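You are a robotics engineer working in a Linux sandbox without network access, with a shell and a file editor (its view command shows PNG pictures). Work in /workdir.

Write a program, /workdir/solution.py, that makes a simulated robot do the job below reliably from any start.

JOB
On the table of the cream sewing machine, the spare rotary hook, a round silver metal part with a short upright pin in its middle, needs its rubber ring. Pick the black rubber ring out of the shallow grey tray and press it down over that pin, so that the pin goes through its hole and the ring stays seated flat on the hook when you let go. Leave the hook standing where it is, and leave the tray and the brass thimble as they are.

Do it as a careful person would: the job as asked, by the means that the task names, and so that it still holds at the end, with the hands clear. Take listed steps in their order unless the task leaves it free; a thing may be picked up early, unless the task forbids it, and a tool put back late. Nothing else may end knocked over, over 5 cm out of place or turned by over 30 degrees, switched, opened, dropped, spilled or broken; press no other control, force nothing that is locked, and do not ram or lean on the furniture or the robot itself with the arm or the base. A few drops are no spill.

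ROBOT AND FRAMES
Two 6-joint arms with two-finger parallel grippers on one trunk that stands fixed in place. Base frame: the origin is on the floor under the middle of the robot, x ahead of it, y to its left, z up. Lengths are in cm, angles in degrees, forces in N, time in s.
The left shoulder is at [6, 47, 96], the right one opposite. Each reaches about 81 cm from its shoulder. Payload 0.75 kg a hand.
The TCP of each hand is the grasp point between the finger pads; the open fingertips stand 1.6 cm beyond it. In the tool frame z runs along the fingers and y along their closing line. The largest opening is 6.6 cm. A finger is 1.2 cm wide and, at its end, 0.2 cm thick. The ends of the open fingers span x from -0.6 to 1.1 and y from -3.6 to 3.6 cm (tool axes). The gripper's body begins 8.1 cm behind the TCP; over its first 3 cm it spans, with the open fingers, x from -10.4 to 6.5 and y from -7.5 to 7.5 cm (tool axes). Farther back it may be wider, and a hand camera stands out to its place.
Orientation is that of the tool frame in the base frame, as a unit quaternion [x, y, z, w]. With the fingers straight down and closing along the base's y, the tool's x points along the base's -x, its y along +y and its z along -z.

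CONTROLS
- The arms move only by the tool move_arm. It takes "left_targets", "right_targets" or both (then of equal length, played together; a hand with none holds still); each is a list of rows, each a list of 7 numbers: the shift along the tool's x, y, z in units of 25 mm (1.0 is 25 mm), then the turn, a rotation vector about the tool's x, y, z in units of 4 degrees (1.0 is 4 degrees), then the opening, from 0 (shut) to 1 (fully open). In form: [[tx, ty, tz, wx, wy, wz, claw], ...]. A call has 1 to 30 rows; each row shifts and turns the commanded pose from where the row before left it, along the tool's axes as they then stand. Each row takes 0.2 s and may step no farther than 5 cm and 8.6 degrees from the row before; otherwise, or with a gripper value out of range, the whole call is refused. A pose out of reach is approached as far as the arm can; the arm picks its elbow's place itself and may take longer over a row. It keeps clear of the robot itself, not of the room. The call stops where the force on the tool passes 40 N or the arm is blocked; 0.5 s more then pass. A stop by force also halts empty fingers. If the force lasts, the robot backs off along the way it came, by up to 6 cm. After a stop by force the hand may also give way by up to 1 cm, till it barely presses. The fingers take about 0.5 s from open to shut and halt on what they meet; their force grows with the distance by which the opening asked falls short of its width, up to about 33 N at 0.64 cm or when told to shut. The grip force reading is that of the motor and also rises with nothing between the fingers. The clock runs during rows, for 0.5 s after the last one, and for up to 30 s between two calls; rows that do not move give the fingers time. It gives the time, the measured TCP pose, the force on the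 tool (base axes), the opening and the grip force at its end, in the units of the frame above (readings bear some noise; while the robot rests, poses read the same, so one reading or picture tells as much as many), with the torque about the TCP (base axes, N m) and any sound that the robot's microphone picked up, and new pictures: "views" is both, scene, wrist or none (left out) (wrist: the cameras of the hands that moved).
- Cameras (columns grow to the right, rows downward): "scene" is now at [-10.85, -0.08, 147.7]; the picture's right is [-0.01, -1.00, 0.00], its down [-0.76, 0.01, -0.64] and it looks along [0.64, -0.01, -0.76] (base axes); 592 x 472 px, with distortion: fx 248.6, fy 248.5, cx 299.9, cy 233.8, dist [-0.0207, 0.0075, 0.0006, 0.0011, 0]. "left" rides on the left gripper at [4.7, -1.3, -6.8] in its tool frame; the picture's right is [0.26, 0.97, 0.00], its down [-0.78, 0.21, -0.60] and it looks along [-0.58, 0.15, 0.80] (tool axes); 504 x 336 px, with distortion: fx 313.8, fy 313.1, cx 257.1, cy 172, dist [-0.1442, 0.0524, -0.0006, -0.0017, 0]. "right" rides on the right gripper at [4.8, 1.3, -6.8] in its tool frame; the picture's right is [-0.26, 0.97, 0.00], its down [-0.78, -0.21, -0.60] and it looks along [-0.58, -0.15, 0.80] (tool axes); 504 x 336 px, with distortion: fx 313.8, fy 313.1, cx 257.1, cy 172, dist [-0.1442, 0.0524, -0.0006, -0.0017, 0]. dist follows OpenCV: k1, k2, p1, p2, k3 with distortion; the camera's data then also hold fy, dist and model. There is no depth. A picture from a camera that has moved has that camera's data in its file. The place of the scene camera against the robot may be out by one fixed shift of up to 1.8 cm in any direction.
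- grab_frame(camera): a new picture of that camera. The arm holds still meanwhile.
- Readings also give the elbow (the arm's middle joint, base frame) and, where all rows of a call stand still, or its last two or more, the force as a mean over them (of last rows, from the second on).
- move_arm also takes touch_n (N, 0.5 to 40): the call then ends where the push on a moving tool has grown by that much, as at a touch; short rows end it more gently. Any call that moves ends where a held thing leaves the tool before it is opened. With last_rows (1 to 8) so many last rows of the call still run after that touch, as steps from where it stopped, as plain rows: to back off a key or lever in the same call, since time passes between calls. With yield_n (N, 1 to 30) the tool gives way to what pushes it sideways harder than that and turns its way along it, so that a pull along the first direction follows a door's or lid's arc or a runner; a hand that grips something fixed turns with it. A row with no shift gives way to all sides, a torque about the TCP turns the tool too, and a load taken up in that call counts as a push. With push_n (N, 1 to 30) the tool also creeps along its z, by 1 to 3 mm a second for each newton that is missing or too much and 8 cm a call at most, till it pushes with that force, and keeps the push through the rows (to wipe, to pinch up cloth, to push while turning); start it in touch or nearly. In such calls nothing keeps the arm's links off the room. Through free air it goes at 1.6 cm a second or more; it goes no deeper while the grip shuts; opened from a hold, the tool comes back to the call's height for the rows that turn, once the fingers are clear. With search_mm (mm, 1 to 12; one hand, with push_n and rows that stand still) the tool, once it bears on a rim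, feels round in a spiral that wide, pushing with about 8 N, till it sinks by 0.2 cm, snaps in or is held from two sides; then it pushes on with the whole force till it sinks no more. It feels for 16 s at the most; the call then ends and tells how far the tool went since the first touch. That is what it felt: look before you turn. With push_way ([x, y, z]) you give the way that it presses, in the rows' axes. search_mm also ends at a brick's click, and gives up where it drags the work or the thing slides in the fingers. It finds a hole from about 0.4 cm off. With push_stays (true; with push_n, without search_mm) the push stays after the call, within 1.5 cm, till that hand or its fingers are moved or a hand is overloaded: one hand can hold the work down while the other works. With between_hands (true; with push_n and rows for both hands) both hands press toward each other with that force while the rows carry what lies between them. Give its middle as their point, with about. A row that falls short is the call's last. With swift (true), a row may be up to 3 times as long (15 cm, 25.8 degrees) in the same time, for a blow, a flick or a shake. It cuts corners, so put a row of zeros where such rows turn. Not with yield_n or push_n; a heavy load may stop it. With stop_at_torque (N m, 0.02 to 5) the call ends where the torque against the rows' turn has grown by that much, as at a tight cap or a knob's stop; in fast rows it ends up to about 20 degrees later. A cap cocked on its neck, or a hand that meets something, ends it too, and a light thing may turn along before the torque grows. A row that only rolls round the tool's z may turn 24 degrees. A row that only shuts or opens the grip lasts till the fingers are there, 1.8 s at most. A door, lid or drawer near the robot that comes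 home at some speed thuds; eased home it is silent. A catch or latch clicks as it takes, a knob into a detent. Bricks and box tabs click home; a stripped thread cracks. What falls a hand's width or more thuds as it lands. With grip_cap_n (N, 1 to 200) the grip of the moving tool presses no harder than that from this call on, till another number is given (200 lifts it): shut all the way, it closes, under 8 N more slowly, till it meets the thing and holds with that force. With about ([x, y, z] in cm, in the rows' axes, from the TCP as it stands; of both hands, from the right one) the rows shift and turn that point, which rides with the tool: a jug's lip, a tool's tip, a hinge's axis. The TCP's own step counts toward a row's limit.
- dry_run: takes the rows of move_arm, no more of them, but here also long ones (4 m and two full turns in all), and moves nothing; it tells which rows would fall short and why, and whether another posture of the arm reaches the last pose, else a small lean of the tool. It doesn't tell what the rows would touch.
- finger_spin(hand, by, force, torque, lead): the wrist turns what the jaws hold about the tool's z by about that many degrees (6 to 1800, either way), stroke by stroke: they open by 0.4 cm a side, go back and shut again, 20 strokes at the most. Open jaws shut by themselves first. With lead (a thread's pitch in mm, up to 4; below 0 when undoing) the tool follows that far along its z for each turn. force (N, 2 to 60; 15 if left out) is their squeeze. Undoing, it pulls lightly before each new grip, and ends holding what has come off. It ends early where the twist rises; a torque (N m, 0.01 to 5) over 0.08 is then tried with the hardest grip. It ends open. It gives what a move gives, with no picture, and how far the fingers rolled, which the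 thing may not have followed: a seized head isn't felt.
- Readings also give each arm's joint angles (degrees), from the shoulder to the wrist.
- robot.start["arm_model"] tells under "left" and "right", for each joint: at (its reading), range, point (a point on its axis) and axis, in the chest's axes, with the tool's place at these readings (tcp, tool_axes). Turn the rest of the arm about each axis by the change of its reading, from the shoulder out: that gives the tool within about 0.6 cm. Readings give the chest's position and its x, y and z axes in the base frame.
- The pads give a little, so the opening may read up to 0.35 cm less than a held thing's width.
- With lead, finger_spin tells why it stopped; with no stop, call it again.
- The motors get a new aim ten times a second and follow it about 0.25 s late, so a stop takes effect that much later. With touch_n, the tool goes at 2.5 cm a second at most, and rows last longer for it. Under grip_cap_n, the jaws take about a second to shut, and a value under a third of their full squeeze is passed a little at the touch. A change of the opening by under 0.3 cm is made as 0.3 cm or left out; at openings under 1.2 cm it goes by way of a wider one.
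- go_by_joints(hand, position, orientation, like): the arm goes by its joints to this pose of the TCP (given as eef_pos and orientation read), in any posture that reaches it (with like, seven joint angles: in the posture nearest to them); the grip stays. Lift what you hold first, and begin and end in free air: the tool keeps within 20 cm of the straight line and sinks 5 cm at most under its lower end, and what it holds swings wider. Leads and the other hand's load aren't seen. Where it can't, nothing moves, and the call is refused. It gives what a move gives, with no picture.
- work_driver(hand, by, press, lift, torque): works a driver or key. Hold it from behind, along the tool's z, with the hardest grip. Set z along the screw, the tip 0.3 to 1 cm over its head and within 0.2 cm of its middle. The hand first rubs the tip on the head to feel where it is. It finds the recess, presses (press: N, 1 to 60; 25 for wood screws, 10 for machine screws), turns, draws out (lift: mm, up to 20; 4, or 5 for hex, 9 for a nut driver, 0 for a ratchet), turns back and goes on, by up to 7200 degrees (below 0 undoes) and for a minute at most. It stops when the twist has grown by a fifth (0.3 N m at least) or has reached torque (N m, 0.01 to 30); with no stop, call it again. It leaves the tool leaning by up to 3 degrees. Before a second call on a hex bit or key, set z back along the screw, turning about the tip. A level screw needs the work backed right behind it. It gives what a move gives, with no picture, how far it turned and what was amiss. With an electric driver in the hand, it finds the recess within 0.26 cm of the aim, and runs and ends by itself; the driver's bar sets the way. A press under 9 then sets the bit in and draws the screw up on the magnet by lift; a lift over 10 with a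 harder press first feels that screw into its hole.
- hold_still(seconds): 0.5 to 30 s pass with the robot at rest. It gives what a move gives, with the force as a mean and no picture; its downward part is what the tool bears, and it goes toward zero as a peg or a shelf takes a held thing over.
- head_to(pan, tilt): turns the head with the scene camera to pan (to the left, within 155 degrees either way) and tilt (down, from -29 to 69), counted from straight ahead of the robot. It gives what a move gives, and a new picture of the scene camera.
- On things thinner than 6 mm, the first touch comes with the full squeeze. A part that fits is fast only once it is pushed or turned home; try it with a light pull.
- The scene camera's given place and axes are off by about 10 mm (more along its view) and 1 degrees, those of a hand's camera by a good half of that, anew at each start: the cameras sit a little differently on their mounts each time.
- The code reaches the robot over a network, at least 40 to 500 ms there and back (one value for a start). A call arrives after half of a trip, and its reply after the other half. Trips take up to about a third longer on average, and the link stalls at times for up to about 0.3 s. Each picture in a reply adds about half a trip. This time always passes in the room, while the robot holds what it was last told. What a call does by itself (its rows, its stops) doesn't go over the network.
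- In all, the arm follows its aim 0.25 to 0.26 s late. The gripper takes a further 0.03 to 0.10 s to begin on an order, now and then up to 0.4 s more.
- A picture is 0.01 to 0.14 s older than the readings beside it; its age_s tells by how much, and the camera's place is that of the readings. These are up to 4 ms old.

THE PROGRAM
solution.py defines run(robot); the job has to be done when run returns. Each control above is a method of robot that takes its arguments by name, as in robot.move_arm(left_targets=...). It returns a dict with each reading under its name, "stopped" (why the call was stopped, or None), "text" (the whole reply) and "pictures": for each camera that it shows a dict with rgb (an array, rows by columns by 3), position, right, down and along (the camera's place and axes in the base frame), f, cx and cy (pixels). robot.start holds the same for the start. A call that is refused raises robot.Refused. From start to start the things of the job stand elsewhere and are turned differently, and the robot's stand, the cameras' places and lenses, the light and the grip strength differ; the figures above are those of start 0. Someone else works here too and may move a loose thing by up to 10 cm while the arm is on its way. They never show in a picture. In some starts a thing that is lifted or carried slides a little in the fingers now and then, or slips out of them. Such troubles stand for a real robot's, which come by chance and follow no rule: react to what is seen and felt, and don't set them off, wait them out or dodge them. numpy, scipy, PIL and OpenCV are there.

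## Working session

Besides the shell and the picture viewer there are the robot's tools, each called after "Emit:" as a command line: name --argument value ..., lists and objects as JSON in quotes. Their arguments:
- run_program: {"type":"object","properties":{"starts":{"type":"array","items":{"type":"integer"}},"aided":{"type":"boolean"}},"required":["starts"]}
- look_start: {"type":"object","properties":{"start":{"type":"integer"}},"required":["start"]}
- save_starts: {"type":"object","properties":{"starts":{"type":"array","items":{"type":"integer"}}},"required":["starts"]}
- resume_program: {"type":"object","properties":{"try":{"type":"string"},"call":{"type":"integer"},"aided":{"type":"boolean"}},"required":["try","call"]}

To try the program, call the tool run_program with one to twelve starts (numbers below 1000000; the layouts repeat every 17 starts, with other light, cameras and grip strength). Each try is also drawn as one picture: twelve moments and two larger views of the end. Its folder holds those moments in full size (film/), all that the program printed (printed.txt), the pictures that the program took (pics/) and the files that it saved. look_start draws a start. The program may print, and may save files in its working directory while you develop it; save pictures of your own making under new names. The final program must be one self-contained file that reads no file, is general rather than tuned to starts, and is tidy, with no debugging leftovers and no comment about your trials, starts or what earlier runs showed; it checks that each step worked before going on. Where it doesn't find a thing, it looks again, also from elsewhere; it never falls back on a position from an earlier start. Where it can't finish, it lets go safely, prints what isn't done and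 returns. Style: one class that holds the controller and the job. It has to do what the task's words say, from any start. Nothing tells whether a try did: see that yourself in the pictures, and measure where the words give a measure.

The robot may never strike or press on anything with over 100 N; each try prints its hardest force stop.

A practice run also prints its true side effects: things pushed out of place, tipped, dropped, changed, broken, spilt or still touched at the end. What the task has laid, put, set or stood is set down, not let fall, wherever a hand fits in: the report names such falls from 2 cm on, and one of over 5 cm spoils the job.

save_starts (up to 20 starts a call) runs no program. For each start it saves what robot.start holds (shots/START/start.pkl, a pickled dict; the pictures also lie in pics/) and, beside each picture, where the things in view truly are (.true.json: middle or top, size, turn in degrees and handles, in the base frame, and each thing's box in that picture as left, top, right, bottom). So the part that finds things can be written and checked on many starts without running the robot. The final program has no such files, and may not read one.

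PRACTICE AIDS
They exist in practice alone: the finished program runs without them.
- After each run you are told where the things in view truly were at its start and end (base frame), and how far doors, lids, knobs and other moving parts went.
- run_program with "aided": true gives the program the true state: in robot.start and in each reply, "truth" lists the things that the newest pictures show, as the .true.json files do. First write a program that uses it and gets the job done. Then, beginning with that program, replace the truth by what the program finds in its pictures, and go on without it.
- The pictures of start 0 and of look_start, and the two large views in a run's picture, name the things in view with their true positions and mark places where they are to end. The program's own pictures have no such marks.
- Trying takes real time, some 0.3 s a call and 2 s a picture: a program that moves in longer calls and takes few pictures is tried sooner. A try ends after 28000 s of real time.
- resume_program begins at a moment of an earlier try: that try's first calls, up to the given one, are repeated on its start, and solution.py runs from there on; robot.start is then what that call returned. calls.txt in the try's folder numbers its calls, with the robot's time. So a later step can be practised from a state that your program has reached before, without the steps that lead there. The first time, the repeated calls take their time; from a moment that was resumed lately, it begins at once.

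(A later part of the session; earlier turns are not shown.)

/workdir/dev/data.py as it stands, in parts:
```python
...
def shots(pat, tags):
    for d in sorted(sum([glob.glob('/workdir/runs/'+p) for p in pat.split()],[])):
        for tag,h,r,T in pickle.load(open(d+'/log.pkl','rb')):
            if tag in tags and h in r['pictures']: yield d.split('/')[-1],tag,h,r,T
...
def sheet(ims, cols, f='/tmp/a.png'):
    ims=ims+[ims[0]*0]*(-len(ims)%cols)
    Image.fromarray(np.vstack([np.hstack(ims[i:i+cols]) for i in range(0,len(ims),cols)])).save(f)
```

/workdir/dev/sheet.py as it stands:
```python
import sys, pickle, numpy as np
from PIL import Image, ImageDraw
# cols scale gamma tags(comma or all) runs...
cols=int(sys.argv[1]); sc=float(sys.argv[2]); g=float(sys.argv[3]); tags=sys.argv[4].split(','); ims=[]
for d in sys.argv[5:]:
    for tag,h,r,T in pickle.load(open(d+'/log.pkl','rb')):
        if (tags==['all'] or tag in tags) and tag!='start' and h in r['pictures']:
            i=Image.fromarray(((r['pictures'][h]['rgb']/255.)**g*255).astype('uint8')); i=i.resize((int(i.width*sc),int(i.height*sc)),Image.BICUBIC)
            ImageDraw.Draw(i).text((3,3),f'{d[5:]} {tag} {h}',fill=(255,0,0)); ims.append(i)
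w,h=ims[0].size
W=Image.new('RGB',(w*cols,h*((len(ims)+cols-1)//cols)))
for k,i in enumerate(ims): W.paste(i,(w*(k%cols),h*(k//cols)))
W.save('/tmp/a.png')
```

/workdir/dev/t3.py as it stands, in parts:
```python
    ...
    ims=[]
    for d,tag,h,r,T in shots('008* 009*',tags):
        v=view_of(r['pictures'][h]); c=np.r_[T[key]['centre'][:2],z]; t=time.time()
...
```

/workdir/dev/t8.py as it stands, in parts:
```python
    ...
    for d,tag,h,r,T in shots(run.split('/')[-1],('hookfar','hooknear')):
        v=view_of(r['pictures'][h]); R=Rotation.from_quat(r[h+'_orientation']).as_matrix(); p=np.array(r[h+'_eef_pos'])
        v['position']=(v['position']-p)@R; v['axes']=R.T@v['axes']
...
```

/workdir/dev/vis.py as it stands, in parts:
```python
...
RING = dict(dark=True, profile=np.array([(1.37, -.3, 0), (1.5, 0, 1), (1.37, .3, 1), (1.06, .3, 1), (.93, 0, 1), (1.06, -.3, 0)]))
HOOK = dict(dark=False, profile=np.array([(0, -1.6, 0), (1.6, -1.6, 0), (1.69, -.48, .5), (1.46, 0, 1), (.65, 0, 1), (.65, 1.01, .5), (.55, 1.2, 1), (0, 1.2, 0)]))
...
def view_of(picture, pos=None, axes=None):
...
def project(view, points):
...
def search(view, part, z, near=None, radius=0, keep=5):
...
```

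```bash
cd /workdir/dev && cat > t9.py <<'E'
from vis import *; from data import *
import time
ims=[]
for d,tag,h,r,T in shots('008* 009*',('survey',)):
    v=view_of(r['pictures'][h]); line=f'{d[4:]:8s}{h:6s}'; im=v['rgb'].copy()
    for key,part,z in (('hook',HOOK,74.6),('tyre',RING,73.7)):
        c=np.r_[T[key]['centre'][:2],z]; t=time.time()
        f=search(v,part,z,keep=6)
        line+=f'| {key} '+' '.join('%.2f/%.2f(%.0f)'%(x[2],x[3],np.linalg.norm(x[0]-c)) for x in f[:3])
        cv2.circle(im,tuple(int(k) for k in project(v,f[0][0])),22,(255,0,0) if key=='hook' else (0,255,0),2)
    cv2.putText(im,d[4:]+h,(2,20),0,.7,(255,255,0),2); ims.append(cv2.resize(im,None,fx=.6,fy=.6,interpolation=cv2.INTER_AREA))
    print(line,'%.1fs'%(time.time()-t))
sheet(ims,6)
E
python t9.py
```

```text
start1  left  | hook 0.81/0.78(1) 0.65/0.54(22) 0.42/0.41(112)| tyre 0.73/0.70(2) 0.46/0.39(68) 0.40/0.28(20) 0.9s
start1  right | hook 0.45/0.43(63) 0.41/0.34(87) 0.41/0.45(32)| tyre 0.39/0.29(24) 0.34/0.38(9) 0.32/0.29(106) 0.9s
start13 left  | hook 0.59/0.39(46) 0.46/0.47(25) 0.45/0.34(146)| tyre 0.71/0.70(3) 0.46/0.27(103) 0.43/0.32(99) 0.9s
start13 right | hook 0.69/0.53(2) 0.54/0.47(47) 0.46/0.46(29)| tyre 0.69/0.63(2) 0.69/0.60(2) 0.47/0.39(18) 0.9s
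start0  left  | hook 0.53/0.31(151) 0.45/0.48(27) 0.34/0.30(167)| tyre 0.66/0.66(1) 0.36/0.21(79) 0.32/0.22(80) 0.9s
start0  right | hook 0.80/0.72(2) 0.72/0.52(44) 0.72/0.52(43)| tyre 0.70/0.67(2) 0.54/0.28(44) 0.32/0.27(38) 0.9s
start10 left  | hook 0.45/0.38(96) 0.41/0.40(20) 0.37/0.29(23)| tyre 0.69/0.63(2) 0.47/0.34(75) 0.27/0.23(15) 0.9s
start10 right | hook 0.58/0.40(48) 0.44/0.38(22) 0.40/0.33(56)| tyre 0.65/0.63(1) 0.31/0.27(15) 0.20/0.23(31) 0.9s
start11 left  | hook 0.78/0.70(1) 0.61/0.42(18) 0.60/0.50(17)| tyre 0.73/0.73(1) 0.73/0.53(1) 0.39/0.37(78) 0.9s
start11 right | hook 0.62/0.63(0) 0.57/0.40(14) 0.50/0.49(18)| tyre 0.69/0.66(1) 0.44/0.43(7) 0.37/0.25(35) 0.9s
start12 left  | hook 0.66/0.43(67) 0.48/0.41(101) 0.47/0.50(21)| tyre 0.70/0.67(2) 0.49/0.36(66) 0.36/0.24(67) 0.9s
start12 right | hook 0.66/0.45(51) 0.45/0.46(25) 0.45/0.40(69)| tyre 0.69/0.69(1) 0.42/0.27(17) 0.39/0.24(17) 0.9s
start2  left  | hook 0.70/0.51(2) 0.70/0.69(2) 0.53/0.49(24)| tyre 0.72/0.32(2) 0.70/0.67(2) 0.48/0.35(69) 0.9s
start2  right | hook 0.53/0.45(37) 0.44/0.38(102) 0.43/0.45(14)| tyre 0.65/0.60(1) 0.28/0.32(36) 0.27/0.22(18) 1.0s
start3  left  | hook 0.78/0.74(5) 0.58/0.48(26) 0.44/0.37(154)| tyre 0.71/0.70(2) 0.48/0.30(97) 0.40/0.35(66) 0.9s
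start3  right | hook 0.67/0.45(38) 0.51/0.38(63) 0.47/0.43(18)| tyre 0.68/0.40(1) 0.67/0.62(1) 0.53/0.31(134) 0.9s
start4  left  | hook 0.75/0.72(1) 0.56/0.38(24) 0.55/0.49(26)| tyre 0.74/0.56(1) 0.74/0.73(1) 0.42/0.34(64) 0.9s
start4  right | hook 0.63/0.48(35) 0.52/0.48(65) 0.40/0.35(61)| tyre 0.67/0.65(1) 0.46/0.22(33) 0.32/0.27(153) 0.9s
start5  left  | hook 0.59/0.48(25) 0.57/0.42(26) 0.48/0.40(54)| tyre 0.73/0.74(1) 0.73/0.30(1) 0.48/0.33(65) 0.9s
start5  right | hook 0.53/0.52(13) 0.48/0.44(55) 0.48/0.51(20)| tyre 0.65/0.64(1) 0.35/0.26(18) 0.30/0.30(34) 0.9s
start6  left  | hook 0.82/0.75(3) 0.82/0.72(3) 0.47/0.48(10)| tyre 0.70/0.70(3) 0.45/0.35(111) 0.30/0.29(14) 1.0s
start6  right | hook 0.68/0.53(33) 0.47/0.42(62) 0.44/0.42(48)| tyre 0.69/0.67(1) 0.44/0.29(37) 0.30/0.21(50) 0.9s
start7  left  | hook 0.81/0.77(3) 0.81/0.63(3) 0.66/0.54(14)| tyre 0.72/0.70(4) 0.50/0.34(16) 0.47/0.35(75) 1.0s
start7  right | hook 0.53/0.47(18) 0.40/0.38(58) 0.39/0.39(63)| tyre 0.30/0.28(35) 0.25/0.25(10) 0.13/0.17(41) 0.9s
start8  left  | hook 0.75/0.69(2) 0.60/0.54(19) 0.39/0.42(47)| tyre 0.74/0.68(2) 0.37/0.33(72) 0.32/0.32(25) 0.9s
start8  right | hook 0.62/0.52(35) 0.45/0.46(14) 0.43/0.38(50)| tyre 0.64/0.62(2) 0.47/0.25(36) 0.34/0.25(27) 0.9s
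start9  left  | hook 0.66/0.55(3) 0.66/0.67(2) 0.44/0.47(15)| tyre 0.71/0.68(3) 0.47/0.29(80) 0.40/0.29(86) 0.9s
start9  right | hook 0.61/0.45(43) 0.47/0.34(100) 0.43/0.45(15)| tyre 0.66/0.68(1) 0.55/0.29(77) 0.41/0.26(36) 0.9s
```

View /tmp/a.png

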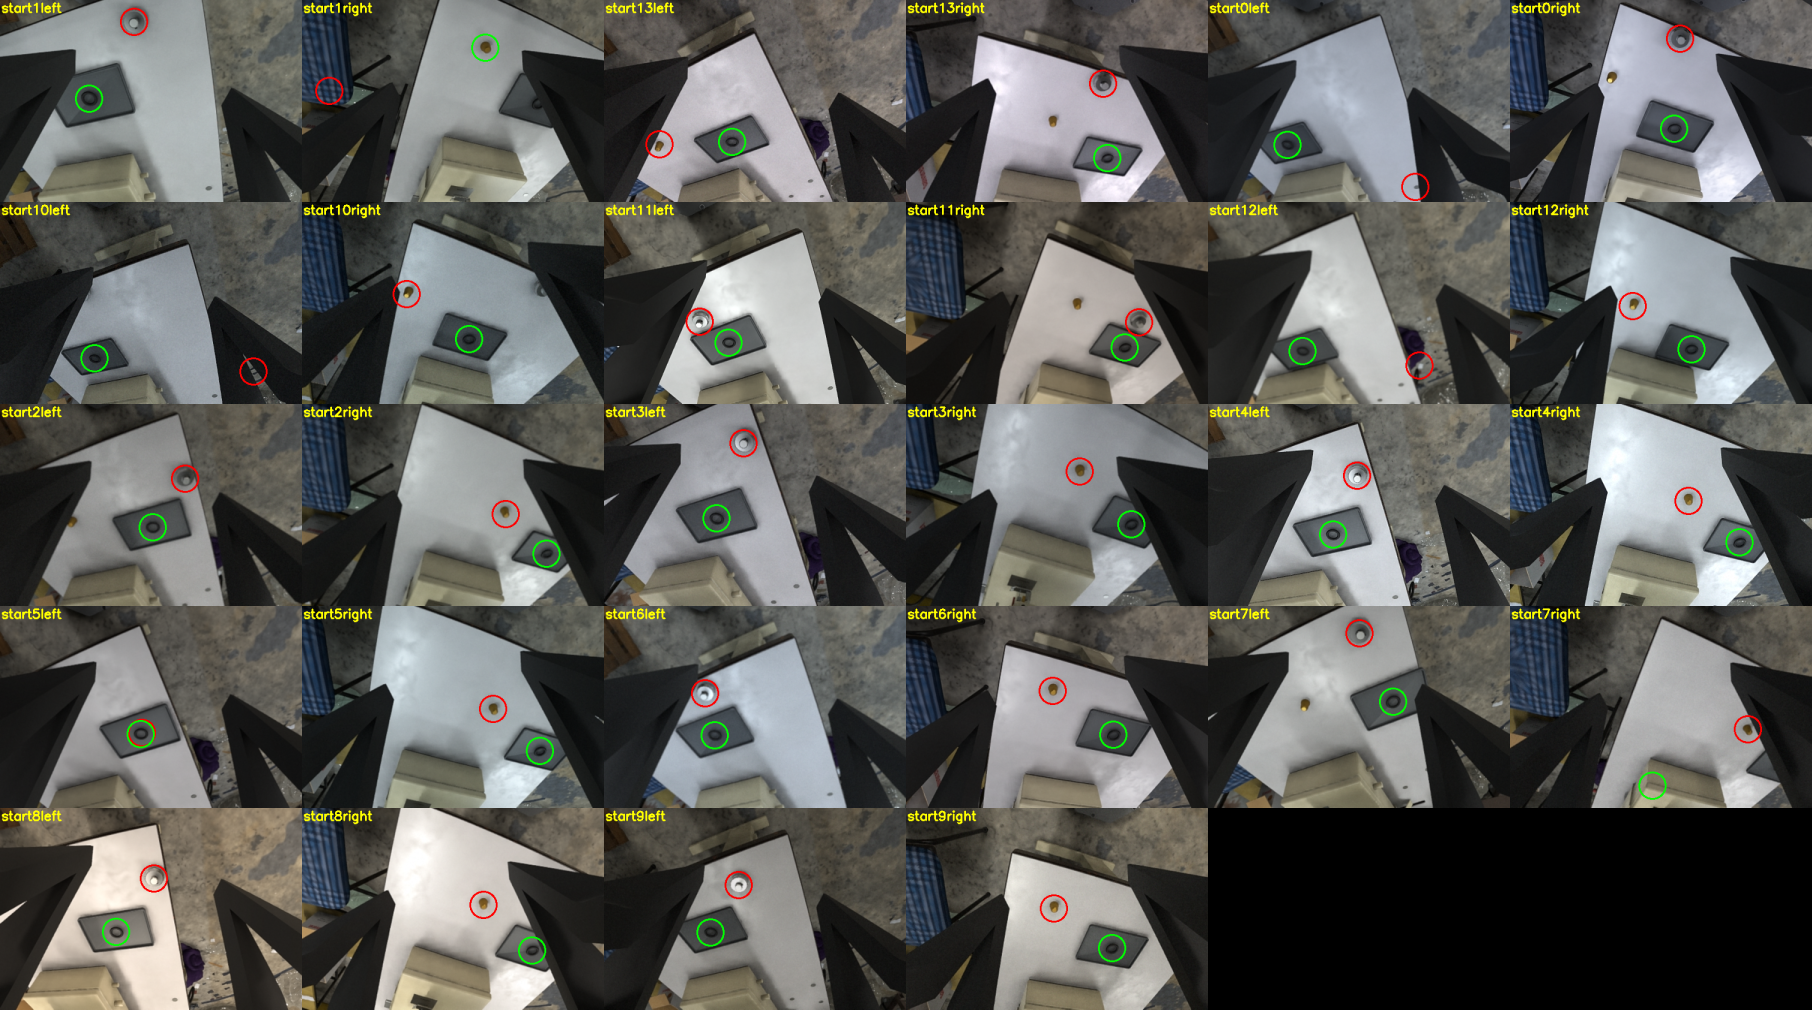

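```bash
cd /workdir/dev && cat > t10.py <<'E'
from vis import *; from data import *
for run in ('009_start8','009_start0'):
  L=pickle.load(open(f'../runs/{run}/log.pkl','rb'))
  for tag,h,r,T in L:
    for hh in ('left','right'):
      if hh in r['pictures']:
        v=view_of(r['pictures'][hh]); R=Rotation.from_quat(r[hh+'_orientation']).as_matrix(); p=np.array(r[hh+'_eef_pos'])
        print(tag,hh,(v['position']-p)@R,(R.T@v['axes'][:,2]).round(3).tolist(),v.get('age_s'),r['time_s'])
print(L[-1][2]['text'][:900]); print(L[-2][2]['text'][:900]); print({k:v for k,v in L[-1][2]['pictures'][h].items() if k!='rgb'})
print(L[0][2]['arm_model']['left'])
E
python t10.py; python sheet.py 3 1.0 0.8 grip,lift,hookmid,hooknear,hooklow,press,open,check ../runs/00[78]_start13 2>&1 | tail -1; ls ../runs/006_start0/pics
```

```text
start left [ 5.03 -1.23 -6.59] [-0.578, 0.152, 0.802] 0.109 0.0
start right [ 4.65  1.27 -6.81] [-0.577, -0.154, 0.802] 0.111 0.0
survey left [ 5.   -1.24 -6.56] [-0.578, 0.152, 0.802] 0.095 4.3
survey right [ 4.68  1.24 -6.8 ] [-0.577, -0.154, 0.802] 0.111 4.3
hookfar left [ 5.02 -1.18 -6.54] [-0.58, 0.153, 0.8] 0.11 8.6
hooknear left [ 4.97 -1.21 -6.55] [-0.578, 0.153, 0.802] 0.099 10.1
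ringfar left [ 4.98 -1.21 -6.59] [-0.576, 0.153, 0.803] 0.111 13.5
ringmid left [ 5.01 -1.21 -6.55] [-0.578, 0.152, 0.802] 0.124 15.1
ringnear left [ 5.01 -1.19 -6.55] [-0.578, 0.151, 0.802] 0.103 16.8
start left [ 4.86 -1.17 -6.67] [-0.575, 0.152, 0.804] 0.065 0.0
start right [ 4.67  1.23 -6.78] [-0.576, -0.152, 0.803] 0.07 0.0
survey left [ 4.84 -1.18 -6.7 ] [-0.576, 0.152, 0.803] 0.066 4.6
survey right [ 4.65  1.23 -6.79] [-0.576, -0.153, 0.803] 0.085 4.6
hookfar right [ 4.67  1.24 -6.77] [-0.576, -0.153, 0.803] 0.093 9.9
hooknear right [ 4.65  1.25 -6.78] [-0.576, -0.153, 0.803] 0.096 11.8
ringfar right [ 4.68  1.24 -6.78] [-0.576, -0.153, 0.803] 0.08 16.3
ringmid right [ 4.65  1.23 -6.8 ] [-0.576, -0.151, 0.803] 0.078 18.6
ringnear right [ 4.65  1.25 -6.8 ] [-0.576, -0.153, 0.803] 0.075 20.8
taken
time_s: 20.8
left_eef_pos: [27.9, 32.04, 100.3]
left_orientation: [0.464, 0.885, -0.025, 0.043]
left_contact_force: [11.8, -7.7, 4.8]
left_mean force: [11.28, -8.82, 4.93]
left_wrist_torque: [0.29, 0.28, -0.01]
left_gripper_width: 6.6
left_gripper_force: 0.1
left_joint angles: [32.4, -20.0, 0.0, 121.6, 2.6, 73.3, -23.6]
left_elbow: [2.09, 49.5, 126.22]
right_eef_pos: [48.76, -7.94, 76.85]
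right_orientation: [-0.363, 0.93, 0.023, 0.059]
right_contact_force: [-18.7, -16.2, 3.1]
right_mean force: [-18.14, -16.07, 3.35]
right_wrist_torque: [0.22, -0.38, -0.02]
right_gripper_width: 6.6
right_gripper_force: 0.0
right_joint angles: [42.4, 54.5, 0.0, 58.9, 0.0, 59.5, -0.3]
right_elbow: [26.6, -28.2, 108.59]
right joints allow a turn about the tool's z of: [170.0, -170.0]
chest position: [-0.0, 0.01, 96.01]
chest axes: [[1.0, 0.0, 0.0], [0.0, 1.0, 0.0], [0.0, 0.0, 1.0]]
head pan, tilt: [-0.4, 49.
{'position': array([ 43.89, -10.73,  83.01]), 'right': array([-0.47,  0.88,  0.03]), 'down': array([0.65, 0.32, 0.69]), 'along': array([ 0.6 ,  0.34, -0.72]), 'f': 313.8, 'cx': 257.1, 'cy': 172.0, 'fy': 313.1, 'dist': array([-0.14,  0.05, -0.  , -0.  ,  0.  ]), 'model': 'radial', 'age_s': 0.075}
{'at': [56.06, 38.99, 0.0, 37.98, -0.04, 103.92, 56.01], 'range': [[-175.0, 175.0], [-104.0, 70.0], [0.0, 0.0], [2.0, 178.0], [-175.0, 175.0], [-105.0, 126.0], [-175.0, 175.0]], 'point': [[6.0, 47.0, -4.8], [6.0, 47.0, 0.0], [6.0, 47.0, 0.0], [19.13, 27.5, 19.57], [30.01, 11.34, 24.08], [35.45, 3.25, 26.33], [35.36, 3.39, 15.86]], 'axis': [[0.0, 0.0, -1.0], [0.8296, 0.5584, 0.0], [0.0, 0.0, 0.0], [0.8296, 0.5584, 0.0], [-0.544, 0.8082, -0.2254], [0.8295, 0.5585, 0.0006], [0.0082, -0.0133, 0.9999]], 'slides': [False, False, False, False, False, False, False], 'tcp': [35.29, 3.52, 6.36], 'tool_axes': [[-1.0, -0.0002, 0.0074], [-0.0001, 0.9999, 0.0133], [-0.0074, 0.0133, -0.9999]]}
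047_left.json
047_left.png
049_right.json
049_right.png
050_left.json
050_left.png
052_right.json
052_right.png
054_left.json
054_left.png
057_right.json
057_right.png
058_left.json
058_left.png
062_right.json
062_right.png
063_right.json
063_right.png
065_left.json
065_left.png
```

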